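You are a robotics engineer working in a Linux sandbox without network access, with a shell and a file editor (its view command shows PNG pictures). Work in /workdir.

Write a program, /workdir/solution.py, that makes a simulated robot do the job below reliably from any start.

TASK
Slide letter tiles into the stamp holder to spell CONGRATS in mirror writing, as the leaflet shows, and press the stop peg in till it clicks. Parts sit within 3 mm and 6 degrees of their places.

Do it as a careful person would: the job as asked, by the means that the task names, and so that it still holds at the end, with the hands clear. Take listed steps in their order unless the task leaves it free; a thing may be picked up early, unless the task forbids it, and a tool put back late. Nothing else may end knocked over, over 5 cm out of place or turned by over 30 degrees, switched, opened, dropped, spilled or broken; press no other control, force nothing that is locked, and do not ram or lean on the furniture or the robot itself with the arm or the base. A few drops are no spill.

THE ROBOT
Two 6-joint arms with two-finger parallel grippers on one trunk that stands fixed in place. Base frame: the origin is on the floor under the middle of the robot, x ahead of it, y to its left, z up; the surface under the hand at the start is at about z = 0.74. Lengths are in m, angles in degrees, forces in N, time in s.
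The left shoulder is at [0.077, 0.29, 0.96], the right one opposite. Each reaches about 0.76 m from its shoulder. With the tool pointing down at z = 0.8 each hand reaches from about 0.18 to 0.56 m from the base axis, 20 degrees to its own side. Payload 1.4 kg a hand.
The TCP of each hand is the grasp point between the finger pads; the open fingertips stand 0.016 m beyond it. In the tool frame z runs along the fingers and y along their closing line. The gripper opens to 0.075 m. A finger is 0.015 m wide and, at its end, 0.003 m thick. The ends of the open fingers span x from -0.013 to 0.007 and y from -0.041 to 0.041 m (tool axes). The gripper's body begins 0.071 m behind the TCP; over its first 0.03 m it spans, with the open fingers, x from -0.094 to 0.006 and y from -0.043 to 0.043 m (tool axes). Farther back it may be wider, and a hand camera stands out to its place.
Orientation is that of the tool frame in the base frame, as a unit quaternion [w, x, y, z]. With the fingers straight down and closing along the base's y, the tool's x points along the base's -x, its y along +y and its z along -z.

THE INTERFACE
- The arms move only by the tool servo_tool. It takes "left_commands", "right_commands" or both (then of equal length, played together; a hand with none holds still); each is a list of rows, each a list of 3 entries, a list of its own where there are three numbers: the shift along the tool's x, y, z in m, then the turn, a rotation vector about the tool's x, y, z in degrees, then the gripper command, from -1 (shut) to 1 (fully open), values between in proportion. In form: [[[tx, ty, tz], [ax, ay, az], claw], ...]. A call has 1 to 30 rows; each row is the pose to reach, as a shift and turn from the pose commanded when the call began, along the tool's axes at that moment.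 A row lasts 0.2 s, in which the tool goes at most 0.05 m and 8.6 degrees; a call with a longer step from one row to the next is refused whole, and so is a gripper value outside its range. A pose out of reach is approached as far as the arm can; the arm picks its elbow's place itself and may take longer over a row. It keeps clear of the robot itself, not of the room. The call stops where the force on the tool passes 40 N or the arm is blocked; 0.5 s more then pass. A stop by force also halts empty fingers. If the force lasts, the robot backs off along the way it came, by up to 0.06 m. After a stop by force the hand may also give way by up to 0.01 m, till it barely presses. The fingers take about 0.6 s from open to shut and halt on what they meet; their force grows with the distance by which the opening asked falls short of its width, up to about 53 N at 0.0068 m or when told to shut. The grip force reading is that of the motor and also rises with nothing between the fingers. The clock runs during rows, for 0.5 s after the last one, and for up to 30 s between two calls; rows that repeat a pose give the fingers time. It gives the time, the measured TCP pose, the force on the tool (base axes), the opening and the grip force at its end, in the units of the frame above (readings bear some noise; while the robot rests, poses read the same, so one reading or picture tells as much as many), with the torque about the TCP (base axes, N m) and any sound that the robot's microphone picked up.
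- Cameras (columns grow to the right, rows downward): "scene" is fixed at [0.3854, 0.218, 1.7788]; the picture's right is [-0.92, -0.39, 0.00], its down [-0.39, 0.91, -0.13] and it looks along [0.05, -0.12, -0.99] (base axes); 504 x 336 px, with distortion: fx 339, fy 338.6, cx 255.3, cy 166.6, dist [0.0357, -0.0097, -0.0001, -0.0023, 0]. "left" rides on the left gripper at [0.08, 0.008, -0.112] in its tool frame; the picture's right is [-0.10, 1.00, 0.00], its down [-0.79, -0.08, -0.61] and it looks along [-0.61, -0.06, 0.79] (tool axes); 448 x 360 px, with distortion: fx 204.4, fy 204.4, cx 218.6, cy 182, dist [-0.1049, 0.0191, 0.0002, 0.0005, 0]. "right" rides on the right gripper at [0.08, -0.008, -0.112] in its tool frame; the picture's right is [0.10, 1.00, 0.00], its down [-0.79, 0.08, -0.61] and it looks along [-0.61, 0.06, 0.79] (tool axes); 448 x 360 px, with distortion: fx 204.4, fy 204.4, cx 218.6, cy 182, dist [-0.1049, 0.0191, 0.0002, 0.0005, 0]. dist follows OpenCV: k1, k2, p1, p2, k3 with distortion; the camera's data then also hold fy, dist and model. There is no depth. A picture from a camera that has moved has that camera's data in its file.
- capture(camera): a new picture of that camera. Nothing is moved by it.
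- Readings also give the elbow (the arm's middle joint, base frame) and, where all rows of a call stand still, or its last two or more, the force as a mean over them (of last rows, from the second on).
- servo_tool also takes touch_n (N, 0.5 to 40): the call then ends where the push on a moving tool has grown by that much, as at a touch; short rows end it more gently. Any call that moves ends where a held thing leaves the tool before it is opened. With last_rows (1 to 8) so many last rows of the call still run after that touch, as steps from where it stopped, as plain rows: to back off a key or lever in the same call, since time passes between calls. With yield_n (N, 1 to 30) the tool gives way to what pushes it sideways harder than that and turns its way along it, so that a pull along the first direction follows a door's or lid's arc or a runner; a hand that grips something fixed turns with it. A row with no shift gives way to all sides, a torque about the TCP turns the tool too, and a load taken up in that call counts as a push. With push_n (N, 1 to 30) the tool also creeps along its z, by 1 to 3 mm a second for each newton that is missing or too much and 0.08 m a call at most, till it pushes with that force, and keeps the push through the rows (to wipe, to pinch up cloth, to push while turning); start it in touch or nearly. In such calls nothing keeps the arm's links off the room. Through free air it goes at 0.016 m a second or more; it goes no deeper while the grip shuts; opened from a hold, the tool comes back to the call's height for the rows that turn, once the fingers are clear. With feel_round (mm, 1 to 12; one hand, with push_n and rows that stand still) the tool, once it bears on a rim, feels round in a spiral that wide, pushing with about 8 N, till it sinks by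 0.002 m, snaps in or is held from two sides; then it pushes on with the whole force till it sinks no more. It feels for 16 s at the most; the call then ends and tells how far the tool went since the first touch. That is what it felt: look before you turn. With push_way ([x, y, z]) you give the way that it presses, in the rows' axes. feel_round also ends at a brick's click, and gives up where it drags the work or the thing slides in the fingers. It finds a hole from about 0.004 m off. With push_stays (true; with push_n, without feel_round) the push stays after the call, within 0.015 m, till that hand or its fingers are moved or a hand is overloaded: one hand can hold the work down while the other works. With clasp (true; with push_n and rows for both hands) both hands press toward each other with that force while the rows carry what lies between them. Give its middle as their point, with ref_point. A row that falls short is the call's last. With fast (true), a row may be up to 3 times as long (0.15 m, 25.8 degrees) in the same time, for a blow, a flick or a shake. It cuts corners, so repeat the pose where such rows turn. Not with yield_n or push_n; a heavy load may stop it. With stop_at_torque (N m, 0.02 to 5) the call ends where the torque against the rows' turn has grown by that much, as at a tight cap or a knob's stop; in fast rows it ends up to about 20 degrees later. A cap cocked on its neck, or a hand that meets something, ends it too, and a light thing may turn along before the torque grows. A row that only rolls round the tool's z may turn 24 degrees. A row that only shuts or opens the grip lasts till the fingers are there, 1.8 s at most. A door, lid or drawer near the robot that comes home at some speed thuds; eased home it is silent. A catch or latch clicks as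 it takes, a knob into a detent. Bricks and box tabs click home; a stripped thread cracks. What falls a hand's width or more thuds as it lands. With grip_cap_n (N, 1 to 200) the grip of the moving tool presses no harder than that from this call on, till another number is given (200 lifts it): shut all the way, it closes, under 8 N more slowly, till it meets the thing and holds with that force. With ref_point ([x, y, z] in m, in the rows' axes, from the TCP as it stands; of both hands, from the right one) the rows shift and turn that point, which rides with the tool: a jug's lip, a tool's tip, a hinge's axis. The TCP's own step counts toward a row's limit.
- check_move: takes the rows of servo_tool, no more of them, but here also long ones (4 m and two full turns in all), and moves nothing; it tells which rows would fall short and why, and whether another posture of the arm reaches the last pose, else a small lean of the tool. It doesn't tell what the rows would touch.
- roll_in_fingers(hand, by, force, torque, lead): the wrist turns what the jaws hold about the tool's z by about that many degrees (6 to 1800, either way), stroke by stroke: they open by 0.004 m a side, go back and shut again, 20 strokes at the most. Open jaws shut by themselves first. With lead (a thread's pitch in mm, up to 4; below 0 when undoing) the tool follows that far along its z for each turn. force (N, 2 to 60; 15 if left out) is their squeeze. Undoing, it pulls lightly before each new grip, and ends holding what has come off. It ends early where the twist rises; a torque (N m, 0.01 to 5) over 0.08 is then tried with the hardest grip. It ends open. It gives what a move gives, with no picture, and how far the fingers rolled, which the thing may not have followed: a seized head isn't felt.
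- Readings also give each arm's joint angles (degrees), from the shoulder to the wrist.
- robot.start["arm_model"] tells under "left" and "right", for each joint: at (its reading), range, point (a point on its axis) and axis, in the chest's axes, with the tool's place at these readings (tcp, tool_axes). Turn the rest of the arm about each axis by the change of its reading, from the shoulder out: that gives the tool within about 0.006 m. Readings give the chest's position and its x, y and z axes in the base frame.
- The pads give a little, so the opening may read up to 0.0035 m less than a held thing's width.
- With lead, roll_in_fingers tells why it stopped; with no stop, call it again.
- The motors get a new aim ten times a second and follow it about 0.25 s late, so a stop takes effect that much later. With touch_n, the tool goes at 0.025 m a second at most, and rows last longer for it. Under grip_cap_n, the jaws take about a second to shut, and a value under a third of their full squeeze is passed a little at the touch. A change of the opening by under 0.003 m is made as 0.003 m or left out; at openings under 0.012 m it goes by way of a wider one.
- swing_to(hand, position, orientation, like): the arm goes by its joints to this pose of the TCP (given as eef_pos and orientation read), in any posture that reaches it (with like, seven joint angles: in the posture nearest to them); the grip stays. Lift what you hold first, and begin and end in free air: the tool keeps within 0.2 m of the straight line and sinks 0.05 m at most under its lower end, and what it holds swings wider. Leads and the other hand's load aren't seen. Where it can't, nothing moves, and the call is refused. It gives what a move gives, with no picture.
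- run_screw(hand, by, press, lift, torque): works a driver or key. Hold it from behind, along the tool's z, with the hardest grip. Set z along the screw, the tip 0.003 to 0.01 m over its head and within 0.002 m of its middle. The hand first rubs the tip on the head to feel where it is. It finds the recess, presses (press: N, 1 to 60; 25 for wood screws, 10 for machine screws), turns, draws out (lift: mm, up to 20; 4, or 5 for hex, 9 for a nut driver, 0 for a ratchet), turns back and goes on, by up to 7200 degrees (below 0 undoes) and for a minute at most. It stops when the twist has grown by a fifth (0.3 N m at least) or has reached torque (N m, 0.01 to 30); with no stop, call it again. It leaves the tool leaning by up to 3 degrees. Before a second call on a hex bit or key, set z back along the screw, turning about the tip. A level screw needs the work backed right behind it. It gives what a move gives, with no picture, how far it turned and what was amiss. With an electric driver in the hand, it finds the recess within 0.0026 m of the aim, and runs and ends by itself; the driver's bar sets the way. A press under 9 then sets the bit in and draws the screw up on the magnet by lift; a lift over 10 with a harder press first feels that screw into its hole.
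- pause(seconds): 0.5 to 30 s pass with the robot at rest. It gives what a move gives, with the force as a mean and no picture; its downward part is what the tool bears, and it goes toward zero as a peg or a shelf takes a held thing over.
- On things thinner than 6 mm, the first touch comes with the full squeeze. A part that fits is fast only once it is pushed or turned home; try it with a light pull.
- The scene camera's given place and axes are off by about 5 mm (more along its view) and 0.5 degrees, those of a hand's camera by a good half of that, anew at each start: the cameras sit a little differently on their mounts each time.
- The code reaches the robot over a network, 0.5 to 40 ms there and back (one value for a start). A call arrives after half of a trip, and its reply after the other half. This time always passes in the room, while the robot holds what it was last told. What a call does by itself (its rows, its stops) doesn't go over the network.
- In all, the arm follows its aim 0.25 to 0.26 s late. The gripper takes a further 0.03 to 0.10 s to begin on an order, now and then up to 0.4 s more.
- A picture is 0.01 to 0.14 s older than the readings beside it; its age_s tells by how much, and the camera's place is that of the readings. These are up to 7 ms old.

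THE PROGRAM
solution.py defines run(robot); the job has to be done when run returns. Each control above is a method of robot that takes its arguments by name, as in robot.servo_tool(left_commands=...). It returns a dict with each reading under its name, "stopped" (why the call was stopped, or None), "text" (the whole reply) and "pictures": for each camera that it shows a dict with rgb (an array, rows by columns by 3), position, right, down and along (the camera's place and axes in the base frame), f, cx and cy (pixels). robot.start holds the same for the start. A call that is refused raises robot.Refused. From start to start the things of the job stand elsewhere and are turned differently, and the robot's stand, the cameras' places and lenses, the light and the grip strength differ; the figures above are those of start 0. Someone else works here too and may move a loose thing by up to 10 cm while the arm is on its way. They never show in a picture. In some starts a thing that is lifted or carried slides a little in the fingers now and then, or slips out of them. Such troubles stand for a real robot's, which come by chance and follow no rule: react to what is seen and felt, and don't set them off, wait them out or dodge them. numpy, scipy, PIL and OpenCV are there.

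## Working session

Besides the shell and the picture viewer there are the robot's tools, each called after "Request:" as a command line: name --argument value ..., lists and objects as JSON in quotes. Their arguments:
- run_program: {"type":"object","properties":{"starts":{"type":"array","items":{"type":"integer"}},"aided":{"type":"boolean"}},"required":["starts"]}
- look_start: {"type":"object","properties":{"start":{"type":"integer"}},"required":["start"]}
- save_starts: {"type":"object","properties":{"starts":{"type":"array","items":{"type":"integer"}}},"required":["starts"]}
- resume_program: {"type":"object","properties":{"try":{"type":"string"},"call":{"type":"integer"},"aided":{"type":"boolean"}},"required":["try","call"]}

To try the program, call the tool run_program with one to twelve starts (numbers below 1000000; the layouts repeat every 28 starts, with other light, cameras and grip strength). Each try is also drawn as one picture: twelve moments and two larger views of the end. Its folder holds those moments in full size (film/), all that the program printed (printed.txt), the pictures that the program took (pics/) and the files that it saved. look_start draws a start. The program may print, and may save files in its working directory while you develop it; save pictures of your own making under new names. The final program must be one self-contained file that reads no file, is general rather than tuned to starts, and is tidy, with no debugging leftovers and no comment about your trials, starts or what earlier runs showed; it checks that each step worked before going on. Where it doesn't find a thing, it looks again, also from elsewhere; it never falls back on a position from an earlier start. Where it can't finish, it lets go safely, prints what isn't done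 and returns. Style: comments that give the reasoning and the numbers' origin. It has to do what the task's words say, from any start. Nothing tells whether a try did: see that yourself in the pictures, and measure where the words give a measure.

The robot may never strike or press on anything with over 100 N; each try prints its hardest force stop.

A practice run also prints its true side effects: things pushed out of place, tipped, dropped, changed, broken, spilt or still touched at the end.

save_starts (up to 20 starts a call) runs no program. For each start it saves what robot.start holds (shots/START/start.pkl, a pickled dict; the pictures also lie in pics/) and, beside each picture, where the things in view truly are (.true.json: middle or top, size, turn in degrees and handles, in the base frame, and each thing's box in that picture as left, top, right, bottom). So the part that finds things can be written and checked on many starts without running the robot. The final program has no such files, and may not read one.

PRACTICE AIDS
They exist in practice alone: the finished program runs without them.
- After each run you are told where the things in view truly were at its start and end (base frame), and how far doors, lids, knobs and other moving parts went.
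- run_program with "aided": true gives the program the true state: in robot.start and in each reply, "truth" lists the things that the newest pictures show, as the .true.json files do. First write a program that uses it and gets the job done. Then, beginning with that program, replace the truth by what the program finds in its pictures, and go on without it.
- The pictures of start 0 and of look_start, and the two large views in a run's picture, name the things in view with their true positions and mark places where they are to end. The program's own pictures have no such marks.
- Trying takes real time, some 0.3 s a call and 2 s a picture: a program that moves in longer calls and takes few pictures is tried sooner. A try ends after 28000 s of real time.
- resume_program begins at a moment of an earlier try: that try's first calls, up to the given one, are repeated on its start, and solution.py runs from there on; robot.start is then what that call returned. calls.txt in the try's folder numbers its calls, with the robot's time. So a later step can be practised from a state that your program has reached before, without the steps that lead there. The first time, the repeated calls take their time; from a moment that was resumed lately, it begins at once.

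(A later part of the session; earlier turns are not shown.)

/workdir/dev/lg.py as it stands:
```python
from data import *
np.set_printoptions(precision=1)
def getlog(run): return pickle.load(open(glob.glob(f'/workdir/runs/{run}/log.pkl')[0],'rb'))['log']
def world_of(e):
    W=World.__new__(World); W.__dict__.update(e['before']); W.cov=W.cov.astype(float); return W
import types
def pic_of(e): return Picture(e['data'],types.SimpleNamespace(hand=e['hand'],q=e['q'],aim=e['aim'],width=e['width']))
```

```bash
cd /workdir; cat dev/parts/d_world.py
```

```text
# ------------------------------------------------------------- what is believed true

# How an arm's true pose differs from its readings: the usual value and the spread
# of each part, from fits to pictures taken over the whole workspace.
ARM_ERRORS = {
    "base": ((0, 0, 0, 0, -0.6, 0), (10, 3, 3, 0.3, 0.4, 0.3)),  # the arm's foot, moved and tipped
    "offset": ((0, 0, 0, 0, 0, 0), (1, 3, 3, 3, 2.5, 3)),  # the joints' zeros
    "sag": ((0, 0.045, 0.04, 0.5, 0.8, 0), (0, 0.04, 0.08, 0.3, 0.4, 0)),  # degrees per N m borne
    "play": ((0.19, 0.08, 0.06, 0.07, 0.11, 0.08), (0.08,) * 6),  # the link trails its motor
    "mount": ((0, 0, 0, 0, 0, 0), (3, 3, 3, 0.4, 0.4, 0.4)),  # the camera on the hand
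    "swell": ((0, -0.4, 0, 0, 0, 0), (0.1, 0.3, 0, 0, 0, 0)),  # px by which pink and teal spread
    "rest": ((0, 0, 0, 0, 0, 0), (0.08, 0.1, 0.12, 0.15, 0.15, 0.15)),  # holds only nearby
}
# A joint stops this far short of its command (measured on slow steps).
FRICTION = np.array([0.3, 1.4, 1.1, 0.75, 0.75, 0.9])
# Where a thing truly is, 0.7 or more of its edges are found, or 0.55 in deep shadow or
# from low down. To be found among many trial poses takes more than to be seen again.
SEEN, FOUND = 0.5, 0.58


def flat(shift, angle):
    """The spread of a thing that lies flat on something."""
    return np.array([shift, shift, 0, 0, 0, angle], float)


class World:
    """An iterated Kalman filter over both arms' errors and all things' poses.

    A thing's pose is its last stated place, in its carrier's frame (the room, the holder
    or a hand), times a small correction that is part of the state.
    """

    def __init__(self, start):
        keys = [*itertools.product(SIDE, ARM_ERRORS), *SOLIDS]
        self.slot = {key: slice(6 * i, 6 * i + 6) for i, key in enumerate(keys)}
        self.x = np.zeros(6 * len(keys))
        self.cov = np.zeros((len(self.x),) * 2)
        self.mounts, self.last_view, self.places = {}, {}, {}
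        for hand in SIDE:
            for part, (usual, spread) in ARM_ERRORS.items():
                self.x[self.slot[hand, part]] = usual
                self.loosen((hand, part), spread)
            data = start["pictures"][hand]
            axes = Rotation.from_matrix(np.transpose([data["right"], data["down"], data["along"]]))
            camera = frame(room(data["position"]), axes.as_rotvec(degrees=True))
            self.mounts[hand] = inv(forward(hand, read_joints(hand, start))) @ camera

    def loosen(self, key, spread):
        """Add doubt: six spreads, or rows of six that each are one way of erring."""
        ways = np.diag(spread) if np.ndim(spread) == 1 else spread
        self.cov[self.slot[key], self.slot[key]] += ways.T @ ways

    def put(self, name, pose, spread, carrier="room"):
        """State a thing's place anew and forget what was known of it."""
        self.places[name] = carrier, pose
        self.x[self.slot[name]] = self.cov[self.slot[name]] = self.cov[:, self.slot[name]] = 0
        self.loosen(name, spread)

    def shake(self, name, shift, angle):
        """Allow that a thing has slid and turned: on what it lies on, or between the jaws."""
        if self.carrier(name) not in SIDE:
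            return self.loosen(name, flat(shift, angle))
        # Along the line of sight only its size would tell, and that misleads by 2 mm;
        # so it is taken to slide mostly across that line.
        back = inv(self.local(name))
        normal, sight = back[:3, 1], unit((back @ self.lens(self.carrier(name)))[:3, 3] - PINCH)
        across = unit(np.cross(normal, sight))
        shifts = (shift * across, shift / 5 * np.cross(normal, across),
                  np.radians(angle) * np.cross(PINCH, normal))
        return self.loosen(name, np.hstack([shifts, np.outer((0, 0, angle), normal)]))

    def touch(self, name, hand, q, aim, height):
        """Learn from a held thing's resting at a height; this tells how far off it is."""
        def lowest(x):
            pose = self.pose(name, self.tool(hand, q, aim, x), x)
            return apply(pose, SOLIDS[name].corners)[..., 2].min(-1) - 0.3

        slope = (lowest(self.x + 1e-3 * np.eye(len(self.x))) - lowest(self.x)) / 1e-3
        gain = self.cov @ slope / (slope @ self.cov @ slope + 0.5**2)
        self.x += gain * (height - lowest(self.x))
        self.cov -= np.outer(gain, slope @ self.cov)

    def loaded(self):
        return [name for name in self.places if self.carrier(name) == "holder"]

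    def held(self, hand):
        return next((name for name in self.places if self.carrier(name) == hand), None)

    def carrier(self, name):
        return self.places[name][0] if name in self.places else None

    def moved(self, key, x=None):
        x = (self.x if x is None else x)[..., self.slot[key]]
        return frame(x[..., :3], x[..., 3:])

    def local(self, name, x=None):
        """A thing's pose in its carrier's frame."""
        return self.places[name][1] @ self.moved(name, x)

    def pose(self, name, tool=None, x=None):
        """A thing's pose in the room; for a held thing, give the tool's."""
        carrier, pose = self.carrier(name), self.local(name, x)
        if carrier == "holder":
            return self.pose("holder", x=x) @ pose
        return pose if carrier == "room" else tool @ pose

    def bias(self, hand, q, trail, x):
        """True minus read joint angles; trail (-1 to 1) is the side the play lies on."""
        offset, sag, play, rest = (x[..., self.slot[hand, part]]
                                   for part in ("offset", "sag", "play", "rest"))
        return offset + sag * load(q) + play * trail + rest

    def base(self, hand, x=None):
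        return frame(shoulder(hand)) @ self.moved((hand, "base"), x) @ frame(-shoulder(hand))

    def tool(self, hand, q, aim=None, x=None):
        """The tool's true pose when the joints read q and are commanded to aim."""
        trail = 0 if aim is None else np.clip((q - aim) / FRICTION, -1, 1)
        true = q + self.bias(hand, q, trail, self.x if x is None else x)
        return self.base(hand, x) @ forward(hand, true)

    def joints(self, hand, tool):
        """What the joints read when the tool truly has this pose."""
        offset = self.x[self.slot[hand, "offset"]]
        true = backward(hand, inv(self.base(hand)) @ tool, LOW[2] + max(offset[2], -4))
        return true - self.bias(hand, true - offset, 0, self.x)

    def lens(self, hand, x=None):
        """The camera's pose in the tool's frame."""
        return self.mounts[hand] @ self.moved((hand, "mount"), x)

    def camera(self, picture):
        return self.tool(picture.hand, picture.q, picture.aim) @ self.lens(picture.hand)

    def in_camera(self, picture, x):
        """The poses of all things in the camera's frame, for one state or many."""
        tool = self.tool(picture.hand, picture.q, picture.aim, x)
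        back = inv(tool @ self.lens(picture.hand, x))
        return {name: back @ self.pose(name, tool, x) for name in self.places
                if self.carrier(name) in ("room", "holder", picture.hand)}

    def linearise(self, picture, points):
        """For each thing's points: their pixels, and how these change with the state."""
        free = np.flatnonzero(self.cov.diagonal())
        states = np.vstack([self.x, self.x + 1e-3 * np.eye(len(self.x))[free]])
        poses = self.in_camera(picture, states)
        result = {}
        for name, some in points.items():
            pixels = picture.project(apply(poses[name], some))
            slopes = np.zeros(pixels.shape[1:] + self.x.shape)
            slopes[..., free] = np.moveaxis(pixels[1:] - pixels[0], 0, -1) / 1e-3
            result[name] = pixels[0], slopes
        return result

    def fit(self, picture, prior, marks, noise):
        """Move the state to suit the marks; gives the new covariance.

        A thing's marks are points of it, directions in the picture, the pixels found for
        them, which count only along those directions, and which swell each is subject to.
        Neighbouring marks err alike, so those of one thing weigh no more than ten together.
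        """
        gain, swell = np.eye(len(prior)), self.slot[picture.hand, "swell"]
        if not marks:
            self.x = prior.copy()
        for _ in range(3 if marks else 0):
            rows, misses, weights = [], [], []
            linear = self.linearise(picture, {name: m[0] for name, m in marks.items()})
            for name, (pixels, slopes) in linear.items():
                _, normals, found, swells = marks[name]
                rows.append(np.einsum("na,nak->nk", normals, slopes))
                rows[-1][:, swell] = swells
                misses.append(((found - pixels) * normals).sum(1) - swells @ self.x[swell])
                weights.append(np.full(len(found), min(1, 10 / len(found)) / noise**2))
            rows, misses, weights = map(np.concatenate, (rows, misses, weights))
            wanted, trust = misses + rows @ (self.x - prior), np.ones(len(misses))
            for _ in range(4):  # stray marks lose their weight
                weighted = rows.T * (weights * trust)
                gain = inv(np.eye(len(prior)) + self.cov @ weighted @ rows)
                step = gain @ self.cov @ (weighted @ wanted)
                trust = 1 / (1 + ((wanted - rows @ step) / (1.5 * noise)) ** 2)
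            self.x = prior + step
        cov = gain @ self.cov
        return (cov + cov.T) / 2

    def recognise(self, picture):
        """Read loose tiles and the peg. One that isn't where it was believed is put anew."""
        camera, marks = self.camera(picture), {}
        readings = [picture.read_tile(camera, blob) for blob in picture.blobs("pink")]
        readings += [picture.read_peg(camera, blob) for blob in picture.blobs("teal")]
        # What shows in the slot or in the hand is no loose thing, whatever it reads as.
        screens = [(ROW if name == "holder" else SOLIDS[name], inv(camera @ pose))
                   for name, pose in self.in_camera(picture, self.x).items()
                   if name in ("holder", self.held(picture.hand))]
        for name, pose, _ in sorted(filter(None, readings), key=lambda r: -r[2]):
            ray = np.array([camera[:3, 3], pose[:3, 3] + 9 * Z])
            if (name in marks or self.carrier(name) not in (None, "room")
                    or any(solid.entry(*apply(back, ray)) < 1 for solid, back in screens)):
                continue
            points = level([(10, 0), (0, 10), (-10, 0), (0, -10)], LETTER_Z)
            agrees = name in self.places
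            if agrees:
                period = 1e-3 if name == "peg" else 180 if name in REVERSIBLE else 360
                angle = heading(inv(pose) @ self.pose(name))
                pose = pose @ turn(Z, period * round(angle / period))
                agrees = abs(angle - period * round(angle / period)) < 20
            found = picture.project(apply(inv(camera) @ pose, points))
            if agrees:
                pixels, slopes = self.linearise(picture, {name: points})[name]
                miss, slope = (found - pixels).mean(0), slopes.mean(0)
                # Within 4.5 standard deviations, it is taken not to have been moved.
                agrees = miss @ np.linalg.solve(slope @ self.cov @ slope.T + np.eye(2), miss) < 20
            if not agrees:
                self.put(name, pose, flat(60, 0 if name == "peg" else 20))
            marks[name] = (np.repeat(points, 2, 0), np.tile(np.eye(2), (4, 1)),
                           np.repeat(found, 2, 0), np.zeros((8, 6)))
        return marks

    def entry(self, poses, name, points, other, swell):
        """Where the camera's rays through a thing's points enter another thing."""
        back = inv(poses[other])
        return SOLIDS[other].entry(back[:3, 3], apply(back @ poses[name], points), swell)

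    def unhidden(self, picture, poses, name, points):
        """Which of a thing's points neither the robot nor another thing hides."""
        lens, camera = self.lens(picture.hand), self.camera(picture)
        margin = -0.5 if self.carrier(name) == picture.hand else 3
        keep = picture.shows(apply(poses[name], points))
        keep &= picture.gripper.entry(lens[:3, 3], apply(lens @ poses[name], points), margin) > 1
        keep &= PLATE.entry(camera[:3, 3], apply(camera @ poses[name], points)) > 1
        for other in poses.keys() - {name} if keep.any() else ():
            keep &= self.entry(poses, name, points, other, 1 if name == "holder" else -0.7) > 1
        return keep

    def outline(self, picture, name, poses):
        """A thing's edges that should show, by kind: middles, and spans with it to one side."""
        solid, eye = SOLIDS[name], inv(poses[name])[:3, 3]
        kinds = {{"holder": "metal", "peg": "teal"}.get(name, "pink"): EDGES[name]}
        if name in GLYPHS:
            # Close and from low down, the raised letter's flanks mislead; the top's rim doesn't.
            low = norm(eye) < 170 and eye[2] - TILE_TOP < 0.65 * norm(eye - TILE_TOP * Z)
            kinds.update({"crease": TILE_RIM} if low else {"ink": GLYPH_LINES[name]})
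        for kind, (points, spans) in kinds.items():
            across = unit(np.cross(spans, points - eye))
            outer, inner = (np.isfinite(solid.entry(eye, points + s * across)) for s in (0.2, -0.2))
            sign = np.where(outer, -1, 1)[:, None]
            if kind in ("pink", "teal"):  # colour shows only the silhouette
                keep = outer != inner
            else:
                keep = solid.entry(eye, points, -0.1) > 0.999
                keep &= outer & inner | (kind != "crease")
            points, spans, across = points[keep], (sign * spans)[keep], (sign * across)[keep]
            keep = self.unhidden(picture, poses, name, points)
            if kind == "pink":  # before another tile, the outline does not show
                for other in poses.keys() & GLYPHS.keys() - {name}:
                    keep &= np.isinf(self.entry(poses, name, points + 2 * across, other, 0))
            if keep.any():
                yield kind, points[keep], spans[keep]

    def trace(self, picture, name, poses, reach):
        """Find a thing's edges: its marks, and how many were looked for.

        First the whole outline is shifted, by up to reach px, to where it suits best.
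        """
        offsets = np.arange(-reach - 4, reach + 4.1, STEP)
        found = []
        for kind, points, spans in self.outline(picture, name, poses):
            pixels, a, b = (picture.project(apply(poses[name], points + s * spans))
                            for s in (0, -0.5, 0.5))
            normals = unit(b - a)[:, ::-1] * (1, -1)
            strength = picture.responses(kind, pixels, b - a, normals, offsets)
            swells = np.tile([kind == "pink", kind == "teal", 0, 0, 0, 0], (len(points), 1))
            long = norm(spans) * norm(b - a) > 3
            found.append([v[long] for v in (points, pixels, normals, strength, swells)])
        if sum(len(some[0]) for some in found) < 8:
            return None, 0
        points, pixels, normals, strength, swells = map(np.concatenate, zip(*found))
        n = np.arange(len(points))
        shifts = np.mgrid[-reach:reach + 0.1:0.5, -reach:reach + 0.1:0.5].reshape(2, -1).T
        shifts = shifts[norm(shifts) <= reach]
        samples = np.round((shifts @ normals.T - offsets[0]) / STEP).astype(int)
        weights = 1 / ((normals @ normals.T) ** 4).sum(1)  # each direction counts alike
        votes = np.tanh(strength / 3)[n, samples] @ weights
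        shift = shifts[np.argmax(votes * (1 - 0.15 * (norm(shifts) / (reach + 1)) ** 2))]
        away = offsets - (normals @ shift)[:, None]
        k = np.where(np.abs(away) < 1.8, strength, -np.inf).argmax(1)
        before, peak, after = strength[n, k - 1], strength[n, k], strength[n, k + 1]
        good = (peak > 1) & (peak >= before) & (peak >= after)
        # Edges are found in any clutter, so the colour must suit as well. But of the
        # held peg, little more than its top may show, and the hand's shadow blackens that.
        if name != "holder" and (name != "peg" or self.carrier(name) not in SIDE):
            core = CORE + (PIN + 3) * Z * (name == "peg")
            core = apply(poses[name], core[self.unhidden(picture, poses, name, core)])
            good &= picture.tint(name, picture.project(core) + shift) > 1
        vertex = (after - before) / np.maximum(2 * peak - before - after, 1e-6) / 2  # of a parabola
        pixels = pixels + normals * (offsets[k] + STEP * vertex)[:, None]
        return [v[good] for v in (points, normals, pixels, swells)], len(points)

    def update(self, picture):
        """Learn from a picture. Gives, for each thing in view, the share of its edges found."""
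        hand = picture.hand
        # What is left of an arm's error fades over some 20 degrees of travel or 2 of strain.
        strain = picture.aim - picture.q
        now = np.append(picture.q, 10 * strain * (np.abs(strain) > 2 * FRICTION))
        kept = 0.9 * np.exp(-norm(now - self.last_view.get(hand, now)) / 20)
        self.last_view[hand], rest = now, self.slot[hand, "rest"]
        self.x[rest] *= kept
        self.cov[rest] *= kept
        self.cov[:, rest] *= kept
        self.loosen((hand, "rest"), np.sqrt(1 - kept**2) * np.array(ARM_ERRORS["rest"][1]))

        self.loosen((hand, "swell"), (0.05, 0.15, 0, 0, 0, 0))
        if self.held(hand):  # it may slide; but the grip tells its turn better than a picture
            self.shake(self.held(hand), 0.3, 0.15)

        read = self.recognise(picture)
        prior = self.x.copy()
        cov = self.fit(picture, prior, read, 1.5)
        poses = self.in_camera(picture, self.x)
        near = [name for name, pose in poses.items() if norm(pose[:3, 3]) < 450
                and picture.shows(apply(pose, SOLIDS[name].corners)).any()]
        # Each outline is sought within 2.5 standard deviations of where it is due.
        origins = self.linearise(picture, dict.fromkeys(near, np.zeros((1, 3))))
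        reach = {name: min(2 + round(2.5 * np.sqrt(np.trace(slopes[0] @ cov @ slopes[0].T))), 12)
                 for name, (_, slopes) in origins.items()}
        shares = {}
        for first in (True, False, False):
            marks = {}
            for name in near:
                some, sought = self.trace(picture, name, poses, reach[name] if first else 0)
                if sought:
                    shares[name] = len(some[0]) / sought
                    if shares[name] > SEEN:
                        marks[name] = some
            if marks:
                cov = self.fit(picture, prior, marks, 0.5)
                poses = self.in_camera(picture, self.x)
        self.cov = cov
        return shares

    def try_out(self, name, poses, spread, carrier, pictures):
        """Put a thing at that pose where most of its edges are found; gives their share."""
        shares = []
        for pose in poses:
            self.put(name, pose, spread, carrier)
            traces = [self.trace(p, name, self.in_camera(p, self.x), 3) for p in pictures
                      if p.detail(self.camera(p), self.pose(name)[:3, 3]) > 0.25]
            found = sum(len(marks[0]) for marks, _ in traces if marks)
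            shares.append(found / sum(sought + 5 for _, sought in traces) if found else 0)
        self.put(name, poses[np.argmax(shares)], spread, carrier)
        return max(shares)

    def find_in_holder(self, picture, name):
        """Try a tile out all along the slot, or the peg in its hole; gives the share found."""
        if name == "peg":
            poses = frame([(HOLE, 0, FLOOR - PIN)])
            return self.try_out(name, poses, (0.2, 0.2, 3, 0, 0, 0), "holder", [picture])
        poses = frame(np.outer(np.arange(PLACES[name], END, 3), X) + FLOOR * Z)
        return self.try_out(name, poses, (2, 0.5, 0, 0, 0, 2), "holder", [picture])

    def ground_views(self, pictures, spots, detail):
        """For each picture: which of a grid of spots it shows, and the log brightness's slope."""
        for picture in pictures:
            camera, lens = self.camera(picture), self.lens(picture.hand)
            points = apply(inv(camera), spots)
            seen = picture.shows(points) & (picture.detail(camera, spots) > detail)
            seen[seen] = picture.gripper.entry(lens[:3, 3], apply(lens, points[seen]), 5) > 1
            light = picture.sample(picture.light, picture.project(points))
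            dx, dy = np.gradient(np.log(light + 12))
            yield seen, dx + 1j * dy

    def find_wall(self, pictures, inside):
        """The line beyond these points where the table darkens most: its normal and distance."""
        cell, fall, cover = 6, 0, 1
        spots = np.moveaxis(np.mgrid[0:1000:cell, -700:700:cell, 0:1][..., 0], 0, -1) + 0.0
        for seen, slope in self.ground_views(pictures, spots, 0.08):
            fall, cover = fall - seen * slope / (np.abs(slope) + 0.5), cover + seen
        lines = []
        for out in turn(Z, np.arange(-120, 121))[:, :3, 0]:
            first = (inside @ out[:2]).max()
            steps = np.floor((spots @ out - first) / cell).astype(int)
            near = (steps >= 0) & (steps < 50)
            sums = np.bincount(steps[near], (fall / cover * (out @ (1, -1j, 0))).real[near], 50)
            sums = ndimage.gaussian_filter1d(sums, 1.5)
            lines.append((sums.max(), out, first + cell * (sums.argmax() + 0.5)))
        return max(lines, key=lambda line: line[0])[1:]

    def find_holder(self, pictures):
        """Put the holder where its edges suit the pictures best; gives the share found."""
        cell, half, edges, cover = 2, 60, 0, 2
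        spots = np.moveaxis(np.mgrid[0:900:cell, -600:600:cell, 20:21][..., 0], 0, -1) + 0.0
        for seen, slope in self.ground_views(pictures, spots, 0.25):
            # Squaring makes an edge the same whichever side is the brighter.
            edges, cover = edges + seen * slope**2 / (np.abs(slope)**2 + 0.03**2), cover + seen
        # What lies at another height smears out, and is taken off with the wider blur.
        sharp, smeared = (ndimage.gaussian_filter(edges / cover, sigma) for sigma in (0.8, 4))
        edges = (sharp - smeared).astype(np.complex64)[..., None].view(np.float32)
        points, spans = pieces([line * m for line in HALF_LINES[:3:2] for m in (1, MIRROR)], cell)
        best, yaws = np.full(np.subtract(edges.shape[:2], 2 * half), -np.inf), 0
        for yaw in range(0, 360, 2):
            pattern = np.zeros((2 * half + 1, 2 * half + 1, 1), np.complex64)
            i, j = np.round(apply(turn(Z, yaw), points)[:, :2] / cell + half).astype(int).T
            # The few cross edges count thrice: they tell it from the table's long ones.
            across = unit(spans)[:, :2] @ (1j, -1)
            pattern[i, j, 0] = across**2 * np.exp(2j * np.radians(yaw)) * (1 + 2 * across.real**2)
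            score = cv2.matchTemplate(edges, pattern.view(np.float32), cv2.TM_CCORR)
            best, yaws = np.maximum(best, score), np.where(score > best, yaw, yaws)
        poses = []
        for _ in range(5):
            i, j = np.unravel_index(best.argmax(), best.shape)
            best[max(i - 5, 0):i + 6, max(j - 5, 0):j + 6] = -np.inf
            poses += [frame(spots[i + half, j + half] * (1, 1, 0), (yaws[i, j] + flip) * Z)
                      for flip in (0, 180)]
        return self.try_out("holder", poses, flat(4, 2), "room", pictures)
```

```bash
cd /workdir; grep -n "" runs/042_start128/trace.txt | sed -n 18,62p | cut -c1-190; cat dev/t21.py; cat dev/wrap.py
```

```text
18: 117 approach l S w54.2 share 0.92 h 0.82 est [-127.7   77.5    0.     0.     0.   -26.4]  F [-1.4  0.9  0.7] strain [-0.2  0.7  0.6 -0.   0.7  0.3]
19: 121 approach l S w54.2 share 0.78 h 0.69 est [-127.7   77.5    0.     0.     0.   -26.6]  F [-8.8  1.7  1.8] strain [-0.2  1.4 -0.2 -1.5 -0.7 -0.1]
20: 125 take l S w20.9 share 0.80 h 0.65 inhand [12.7 -0.1 22. ]  F [ 2.9 -0.6 -2.6] strain [ 0.  -2.3 -1.2  1.2  0.2  0.1]
21:== seat ['S'] at call 125
22: 128 seat l S w20.9 share 0.86 h 0.63 est [102.6  -3.4  38.3  -0.9   0.1  -0.5]  F [0.4 0.  1.9] strain [-0.1  0.8  0.7 -1.2 -0.6 -0.4]
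23: 131 seat l S w20.9 share 0.76 h 0.62 est [102.   -2.2  21.1  -0.4  -0.1   0.2]  F [-0.3 -0.1  2.6] strain [-0.3  1.4  0.7 -1.5 -0.8 -0.7]
24: 136 seat l S w20.9 share 0.78 h 0.64 est [104.5   0.4  22.4   0.6  -0.2   0.3]  F [ 0.9 -1.2  2.4] strain [-0.3  1.2  0.7 -1.2 -0.5 -0.4]
25: 139 seat l S w20.9 share 0.96 h 0.66 est [105.9   4.8  19.2   1.7  -0.3  -0.2]  F [-3.6  2.8  2.3] strain [ 0.2  1.7 -0.8 -0.3  0.4  0.8]
26: 142 seat l S w20.9 share 0.96 h 0.67 est [104.8  -0.1  20.1   0.3   0.1  -0.1]  F [-0.9  0.5 -3.3] strain [-0.  -2.1 -0.9  0.8 -0.6 -0.3]
27: 145 seat l S w20.9 share 0.96 h 0.63 est [105.4   4.5  19.7   1.9  -0.   -0. ]  F [-0.9  2.4  1.9] strain [ 0.2  1.9 -0.9 -0.2  0.6 -0.1]
28: 148 seat l S w20.9 share 0.96 h 0.65 est [105.2   0.3  19.8   0.8   0.1  -0.2]  F [ 0.4 -0.8 -2. ] strain [ 0.1 -2.1 -1.3  1.6  0.5 -0.1]
29: 153 seat l S w20.9 share 0.96 h 0.75 est [103.7   0.2  21.    0.9   0.1  -0. ]  F [-0.5 -1.1 -2.7] strain [ 0.4 -2.  -0.9  0.8  0.4 -0.1]
30: 156 seat l S w20.9 share 0.88 h 0.74 est [103.8   0.4  20.2   0.9   0.1   0. ]  F [-6.3  5.7  6.3] strain [-0.1  2.4 -1.3  0.3  0.1 -0.3]
31:!! trouble S did not go into its seat
32:== recover [] at call 156
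33: 161 recover l S w20.9 share 0.96 h 0.81 est [103.8   1.3  58.7   1.5   0.3   0.1]  F [ 0.3  0.3 -0.3] strain [ 0.  -0.1 -0.1  0.   0.1  0. ]
34:== seat ['S'] at call 161
35: 164 seat l S w20.9 share 1.00 h 0.82 est [105.7  -0.6  45.1   0.3  -0.2  -0. ]  F [-1.7  1.4 -0.3] strain [ 0.1  0.1 -0.5  0.3 -0.1  0.2]
36: 167 seat l S w20.9 share 0.96 h 0.64 est [105.   -3.5  20.4  -0.4  -0.   -0.1]  F [-1.1  1.2  2.2] strain [ 0.1  1.4 -0.1 -1.4 -0.2  0.5]
37: 170 seat l S w20.9 share 0.96 h 0.65 est [104.5  -0.3  21.7   0.4  -0.1   0. ]  F [-1.6  0.6  1.6] strain [ 0.5  1.3 -0.1 -1.3 -0.1  0.5]
38: 173 seat l S w20.9 share 0.96 h 0.77 est [104.7   0.7  16.7   0.5  -0.1  -0. ]  F [-6.7  5.7  4.1] strain [-0.   1.9 -1.  -1.1  0.1  0. ]
39: 177 let_go l S w37.8 share 0.90 h 0.84 est [104.8   0.3  14.    0.    0.    0.6]  F [-1.1  0.5 -2.2] strain [ 0.1 -2.1 -1.2  1.2  0.1  0.1]
40:== slide ['S'] at call 177
41: 180 slide l S w53.8 share 1.00 h 0.95 est [104.8   1.2  14.    0.    0.    1.2]  F [0.4 0.5 1.2] strain [-0.2  1.9  0.1 -0.3 -0.1  0.6]
42: 199 slide l S w53.6 share 1.00 h 0.80 est [-90.6  -0.   14.    0.    0.   -0. ]  F [-0.7  0.7 -0.1] strain [-0.2 -0.6 -0.1  0.2 -0.4 -0.6]
43: 201 slide l S w53.6 share 1.00 h 0.82 est [-90.6   0.   14.    0.    0.   -0.1]  F [-0.9  1.8 -0.6] strain [-0.2 -0.6 -0.1  0.2 -0.4 -0.6]
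44:== take ['T'] at call 201
45: 204 approach l T w53.6 share 0.98 h 0.87 est [ -46.6 -132.3    0.     0.     0.   -84.7]  F [-0.2 -0.6  0.1] strain [ 0.3 -0.5 -0.2  0.2  0.6  0.3]
46: 207 approach l T w53.6 share 1.00 h 0.83 est [ -46.5 -132.4    0.     0.     0.   -84.7]  F [-0.2 -0.9  1.5] strain [ 0.3  1.6  0.5 -0.5  1.   0.8]
47: 211 take l T w20.9 share 0.97 h 0.81 inhand [ 6.9  0.  25. ]  F [ 0.5  0.3 -2.7] strain [-0.2 -2.1 -0.7  0.6 -0.4 -0. ]
48:== seat ['T'] at call 211
49: 214 seat l T w20.9 share 0.97 h 0.84 est [101.6   0.1  45.8   0.1  -0.3  -0.4]  F [-0.9  0.5 -1. ] strain [-0.2  0.2 -0.6  0.3 -0.4 -0.6]
50: 217 seat l T w20.9 share 0.97 h 0.83 est [101.3   0.2  23.3   0.1  -0.1   0.3]  F [-0.4  0.4  2.5] strain [-0.3  1.8  0.6 -0.7 -0.7 -0.8]
51: 227 seat l T w20.9 share 1.00 h 0.82 est [104.1  -0.8  22.8   0.    0.2   0.2]  F [ 3.9 -3.2 -0.6] strain [-0.2 -1.9  0.1  0.9 -0.4 -0.7]
52: 230 seat l T w20.9 share 1.00 h 0.82 est [104.   -0.8  23.1  -0.    0.1   0.3]  F [ 3.8 -2.9 -0.7] strain [ 0.2 -1.9  0.1  0.9 -0.4 -0.7]
53: 234 seat l T w20.9 share 1.00 h 0.81 est [103.5   0.2  23.9   0.1   0.3  -0.2]  F [ 2.  -1.7 -1.9] strain [ 0.2 -1.9  0.1 -0.9 -0.4  0.5]
54: 237 seat l T w20.9 share 0.92 h 0.84 est [104.1  -2.   14.9  -0.3   0.1   0.2]  F [-3.   1.8  4.1] strain [ 0.   1.9  0.6 -1.4  0.5 -0.3]
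55: 241 let_go l T w37.8 share 0.95 h 0.82 est [104.1  -0.7  14.    0.    0.   -1. ]  F [ 2.7 -2.8 -0.3] strain [-0.  -2.  -0.9  1.3 -0.2  0.1]
56:== slide ['T'] at call 241
57: 248 slide r T w54.2 share 0.98 h 0.98 est [104.1  -1.1  14.    0.    0.   -0.8]  F [ 0.4 -0.9 -0.7] strain [ 0.3  0.2 -0.4 -0.5 -0.3 -0.3]
58: 265 slide r T w54.2 share 1.00 h 0.99 est [-68.6  -0.3  14.    0.    0.    0.1]  F [2.9 1.9 0.1] strain [ 0.2 -0.7 -0.  -0.3  0.7 -0.6]
59: 267 slide r T w54.2 share 1.00 h 1.00 est [-68.5  -0.3  14.    0.    0.    0.2]  F [2.8 3.3 0.4] strain [ 0.2 -0.7 -0.1 -0.3  0.7 -0.6]
60:== take ['A'] at call 267
61: 270 approach r A w38.2 share 1.00 h 0.94 est [ 95.3  90.5   0.    0.    0.  163.6]  F [-3.6 -2.3  0.1] strain [-0.2  0.1 -0.2  0.1  0.2 -0.5]
62: 274 approach r A w38.2 share 1.00 h 0.83 est [ 95.4  90.6   0.    0.    0.  163.6]  F [-1.2 -0.3  1.9] strain [ 0.   1.7  0.4 -0.5  0.5  0.3]
from lg import *
run,a,b=sys.argv[1],int(sys.argv[2]),int(sys.argv[3])
for e in getlog(run):
    if a<=e['n']<=b and e['kind']!='snap':
        h='left' if any('left' in k for k in e['kw']) or e['kw'].get('hand')=='left' else 'right'
        r=e['reply']; q=read_joints(h,r)
        print(e['n'],e['kind'][:5],h[0],r['time'],room(r[h+'_eef_pos']),'q',q,'F',np.array(r[h+'_contact_force']),'T',r[h+'_wrist_torque'],'w',r[h+'_grip_width'],r.get('heard',''),r['stopped'] or '')

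# ======== development wrapper: logs everything, never steers
import pickle as _pk, copy as _cp, time as _tm, traceback as _tb, sys as _sys
np.set_printoptions(suppress=True, precision=1, linewidth=200)
_LOG = []; _OUT = open('trace.txt', 'w')
def _say(*a): print(*a, file=_OUT, flush=True)
def _truths(tr):
    T = {}
    for t in tr or ():
        n = t['name']; n = n[7].upper() if 'tile' in n else {'stamp holder': 'holder', 'teal stop peg': 'peg'}.get(n, n)
        if n: T[n] = (np.array(t['centre']) * 1e3 - TABLE, t.get('yaw', 0), t.get('tilt', 0), t.get('foot_top_z', [0])[0] * 1e3 - 740)
    return T
class _Robot:
    def __init__(s, r): s.r = r; s.start = r.start; s.Refused = r.Refused; s.n = 0; s.T = {}; s.T0 = {}; s.data = None
    def __getattr__(s, k):
        def f(**kw):
            s.n += 1; r = getattr(s.r, k)(**kw)
            if k == 'capture': s.T.update(_truths(r.get('truth'))); s.T0 = {**s.T, **s.T0}; s.data = r['pictures'][kw['camera']]
            else:
                extra = [l for l in r['text'].split('\n') if not l.startswith(('time', 'left_', 'right_', 'chest', 'head pan', 'left joints', 'right joints', 'stops so far'))]
                if extra: _say('  call', s.n, k, extra)
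                _LOG.append(dict(n=s.n, kind=k, reply={a: b for a, b in r.items() if a not in ('pictures', 'truth')}, kw=kw))
            return r
        return f
_snap = Job.snap
def _snap2(s, arm):
    W = s.world; before = _cp.deepcopy(W.__dict__ | {'lines': None, 'tried': None}); before['cov'] = before['cov'].astype(np.float32)
    out = _snap(s, arm); R = s.robot; f = _sys._getframe(1)
    while f.f_code.co_name in ('confirm', 'felt'): f = f.f_back
    name = f.f_locals.get('name')
    _LOG.append(dict(n=R.n, kind='snap', before=before, data=R.data, hand=arm.hand, q=arm.q, aim=arm.aim, width=arm.width, T=dict(R.T), where=f.f_code.co_name, name=name))
    msg = f'{R.n:4d} {f.f_code.co_name} {arm.hand[0]} {name or ""} w{arm.width:.1f} '
    if name in W.places and 'holder' in W.places and W.carrier(name) in ('room', 'holder', arm.hand):
        P = W.pose(name, s.tool(arm))
        msg += f'share {out.get(name, -1):.2f} h {out.get("holder", -1):.2f} '
        msg += f'inhand {twist(inv(s.tool(arm)) @ P)[:3]} ' if f.f_code.co_name == 'take' else f'est {twist(inv(W.pose("holder")) @ P)} '
        if name in R.T and 'holder' in R.T:
            h, t = R.T['holder'], R.T[name]
            msg += f'true {apply(turn(Z, -h[1]), (t[0] - h[0])[None])[0][:2]} z{t[3]:.0f} yaw{(t[1] - h[1] + 180) % 360 - 180:.0f} tilt{t[2]:.0f}'
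    if f.f_code.co_name != 'survey': _say(msg, 'F', np.array(arm.reply[arm.hand + '_contact_force']), 'strain', arm.aim - arm.q)
    return out
Job.snap = _snap2
_sv = Job.survey
def _sv2(s):
    _say('== survey [] at call', s.robot.n); _sv(s)
    _say('   wall', 0, s.plan.wall[0] * 100, s.plan.wall[1], 'missing', set(SOLIDS) - set(s.world.places))
Job.survey = _sv2
def _step(k):
    g = getattr(Job, k)
    def f(s, *a, **kw):
        _say(f'== {k} {[x for x in a if isinstance(x, str)]} at call {s.robot.n}')
        try: return g(s, *a, **kw)
        except Trouble as e: _say('!! trouble', e) if not getattr(e, 'said', 0) else 0; e.said = 1; raise
    setattr(Job, k, f)
for _k in ('take', 'seat', 'slide', 'stand_down', 'drag', 'recover', 'search', 'draw', 'press', 'put_back'):
    if hasattr(Job, _k): _step(_k)
_run = run
def run(robot):
    t0 = _tm.process_time(); R = _Robot(robot)
    try: _run(R)
    except Exception: _say(_tb.format_exc()); print(_tb.format_exc()[-600:])
    _say('end', {n: (R.T[n][0] - t[0]).round().tolist() for n, t in R.T0.items() if n not in (*WORD, 'peg') and norm(R.T[n][0] - t[0]) > 2})
    _say('cpu', round(_tm.process_time() - t0), 'calls', R.n)
    _pk.dump(dict(log=_LOG, start={k: v for k, v in robot.start.items()}), open('log.pkl', 'wb'))
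```

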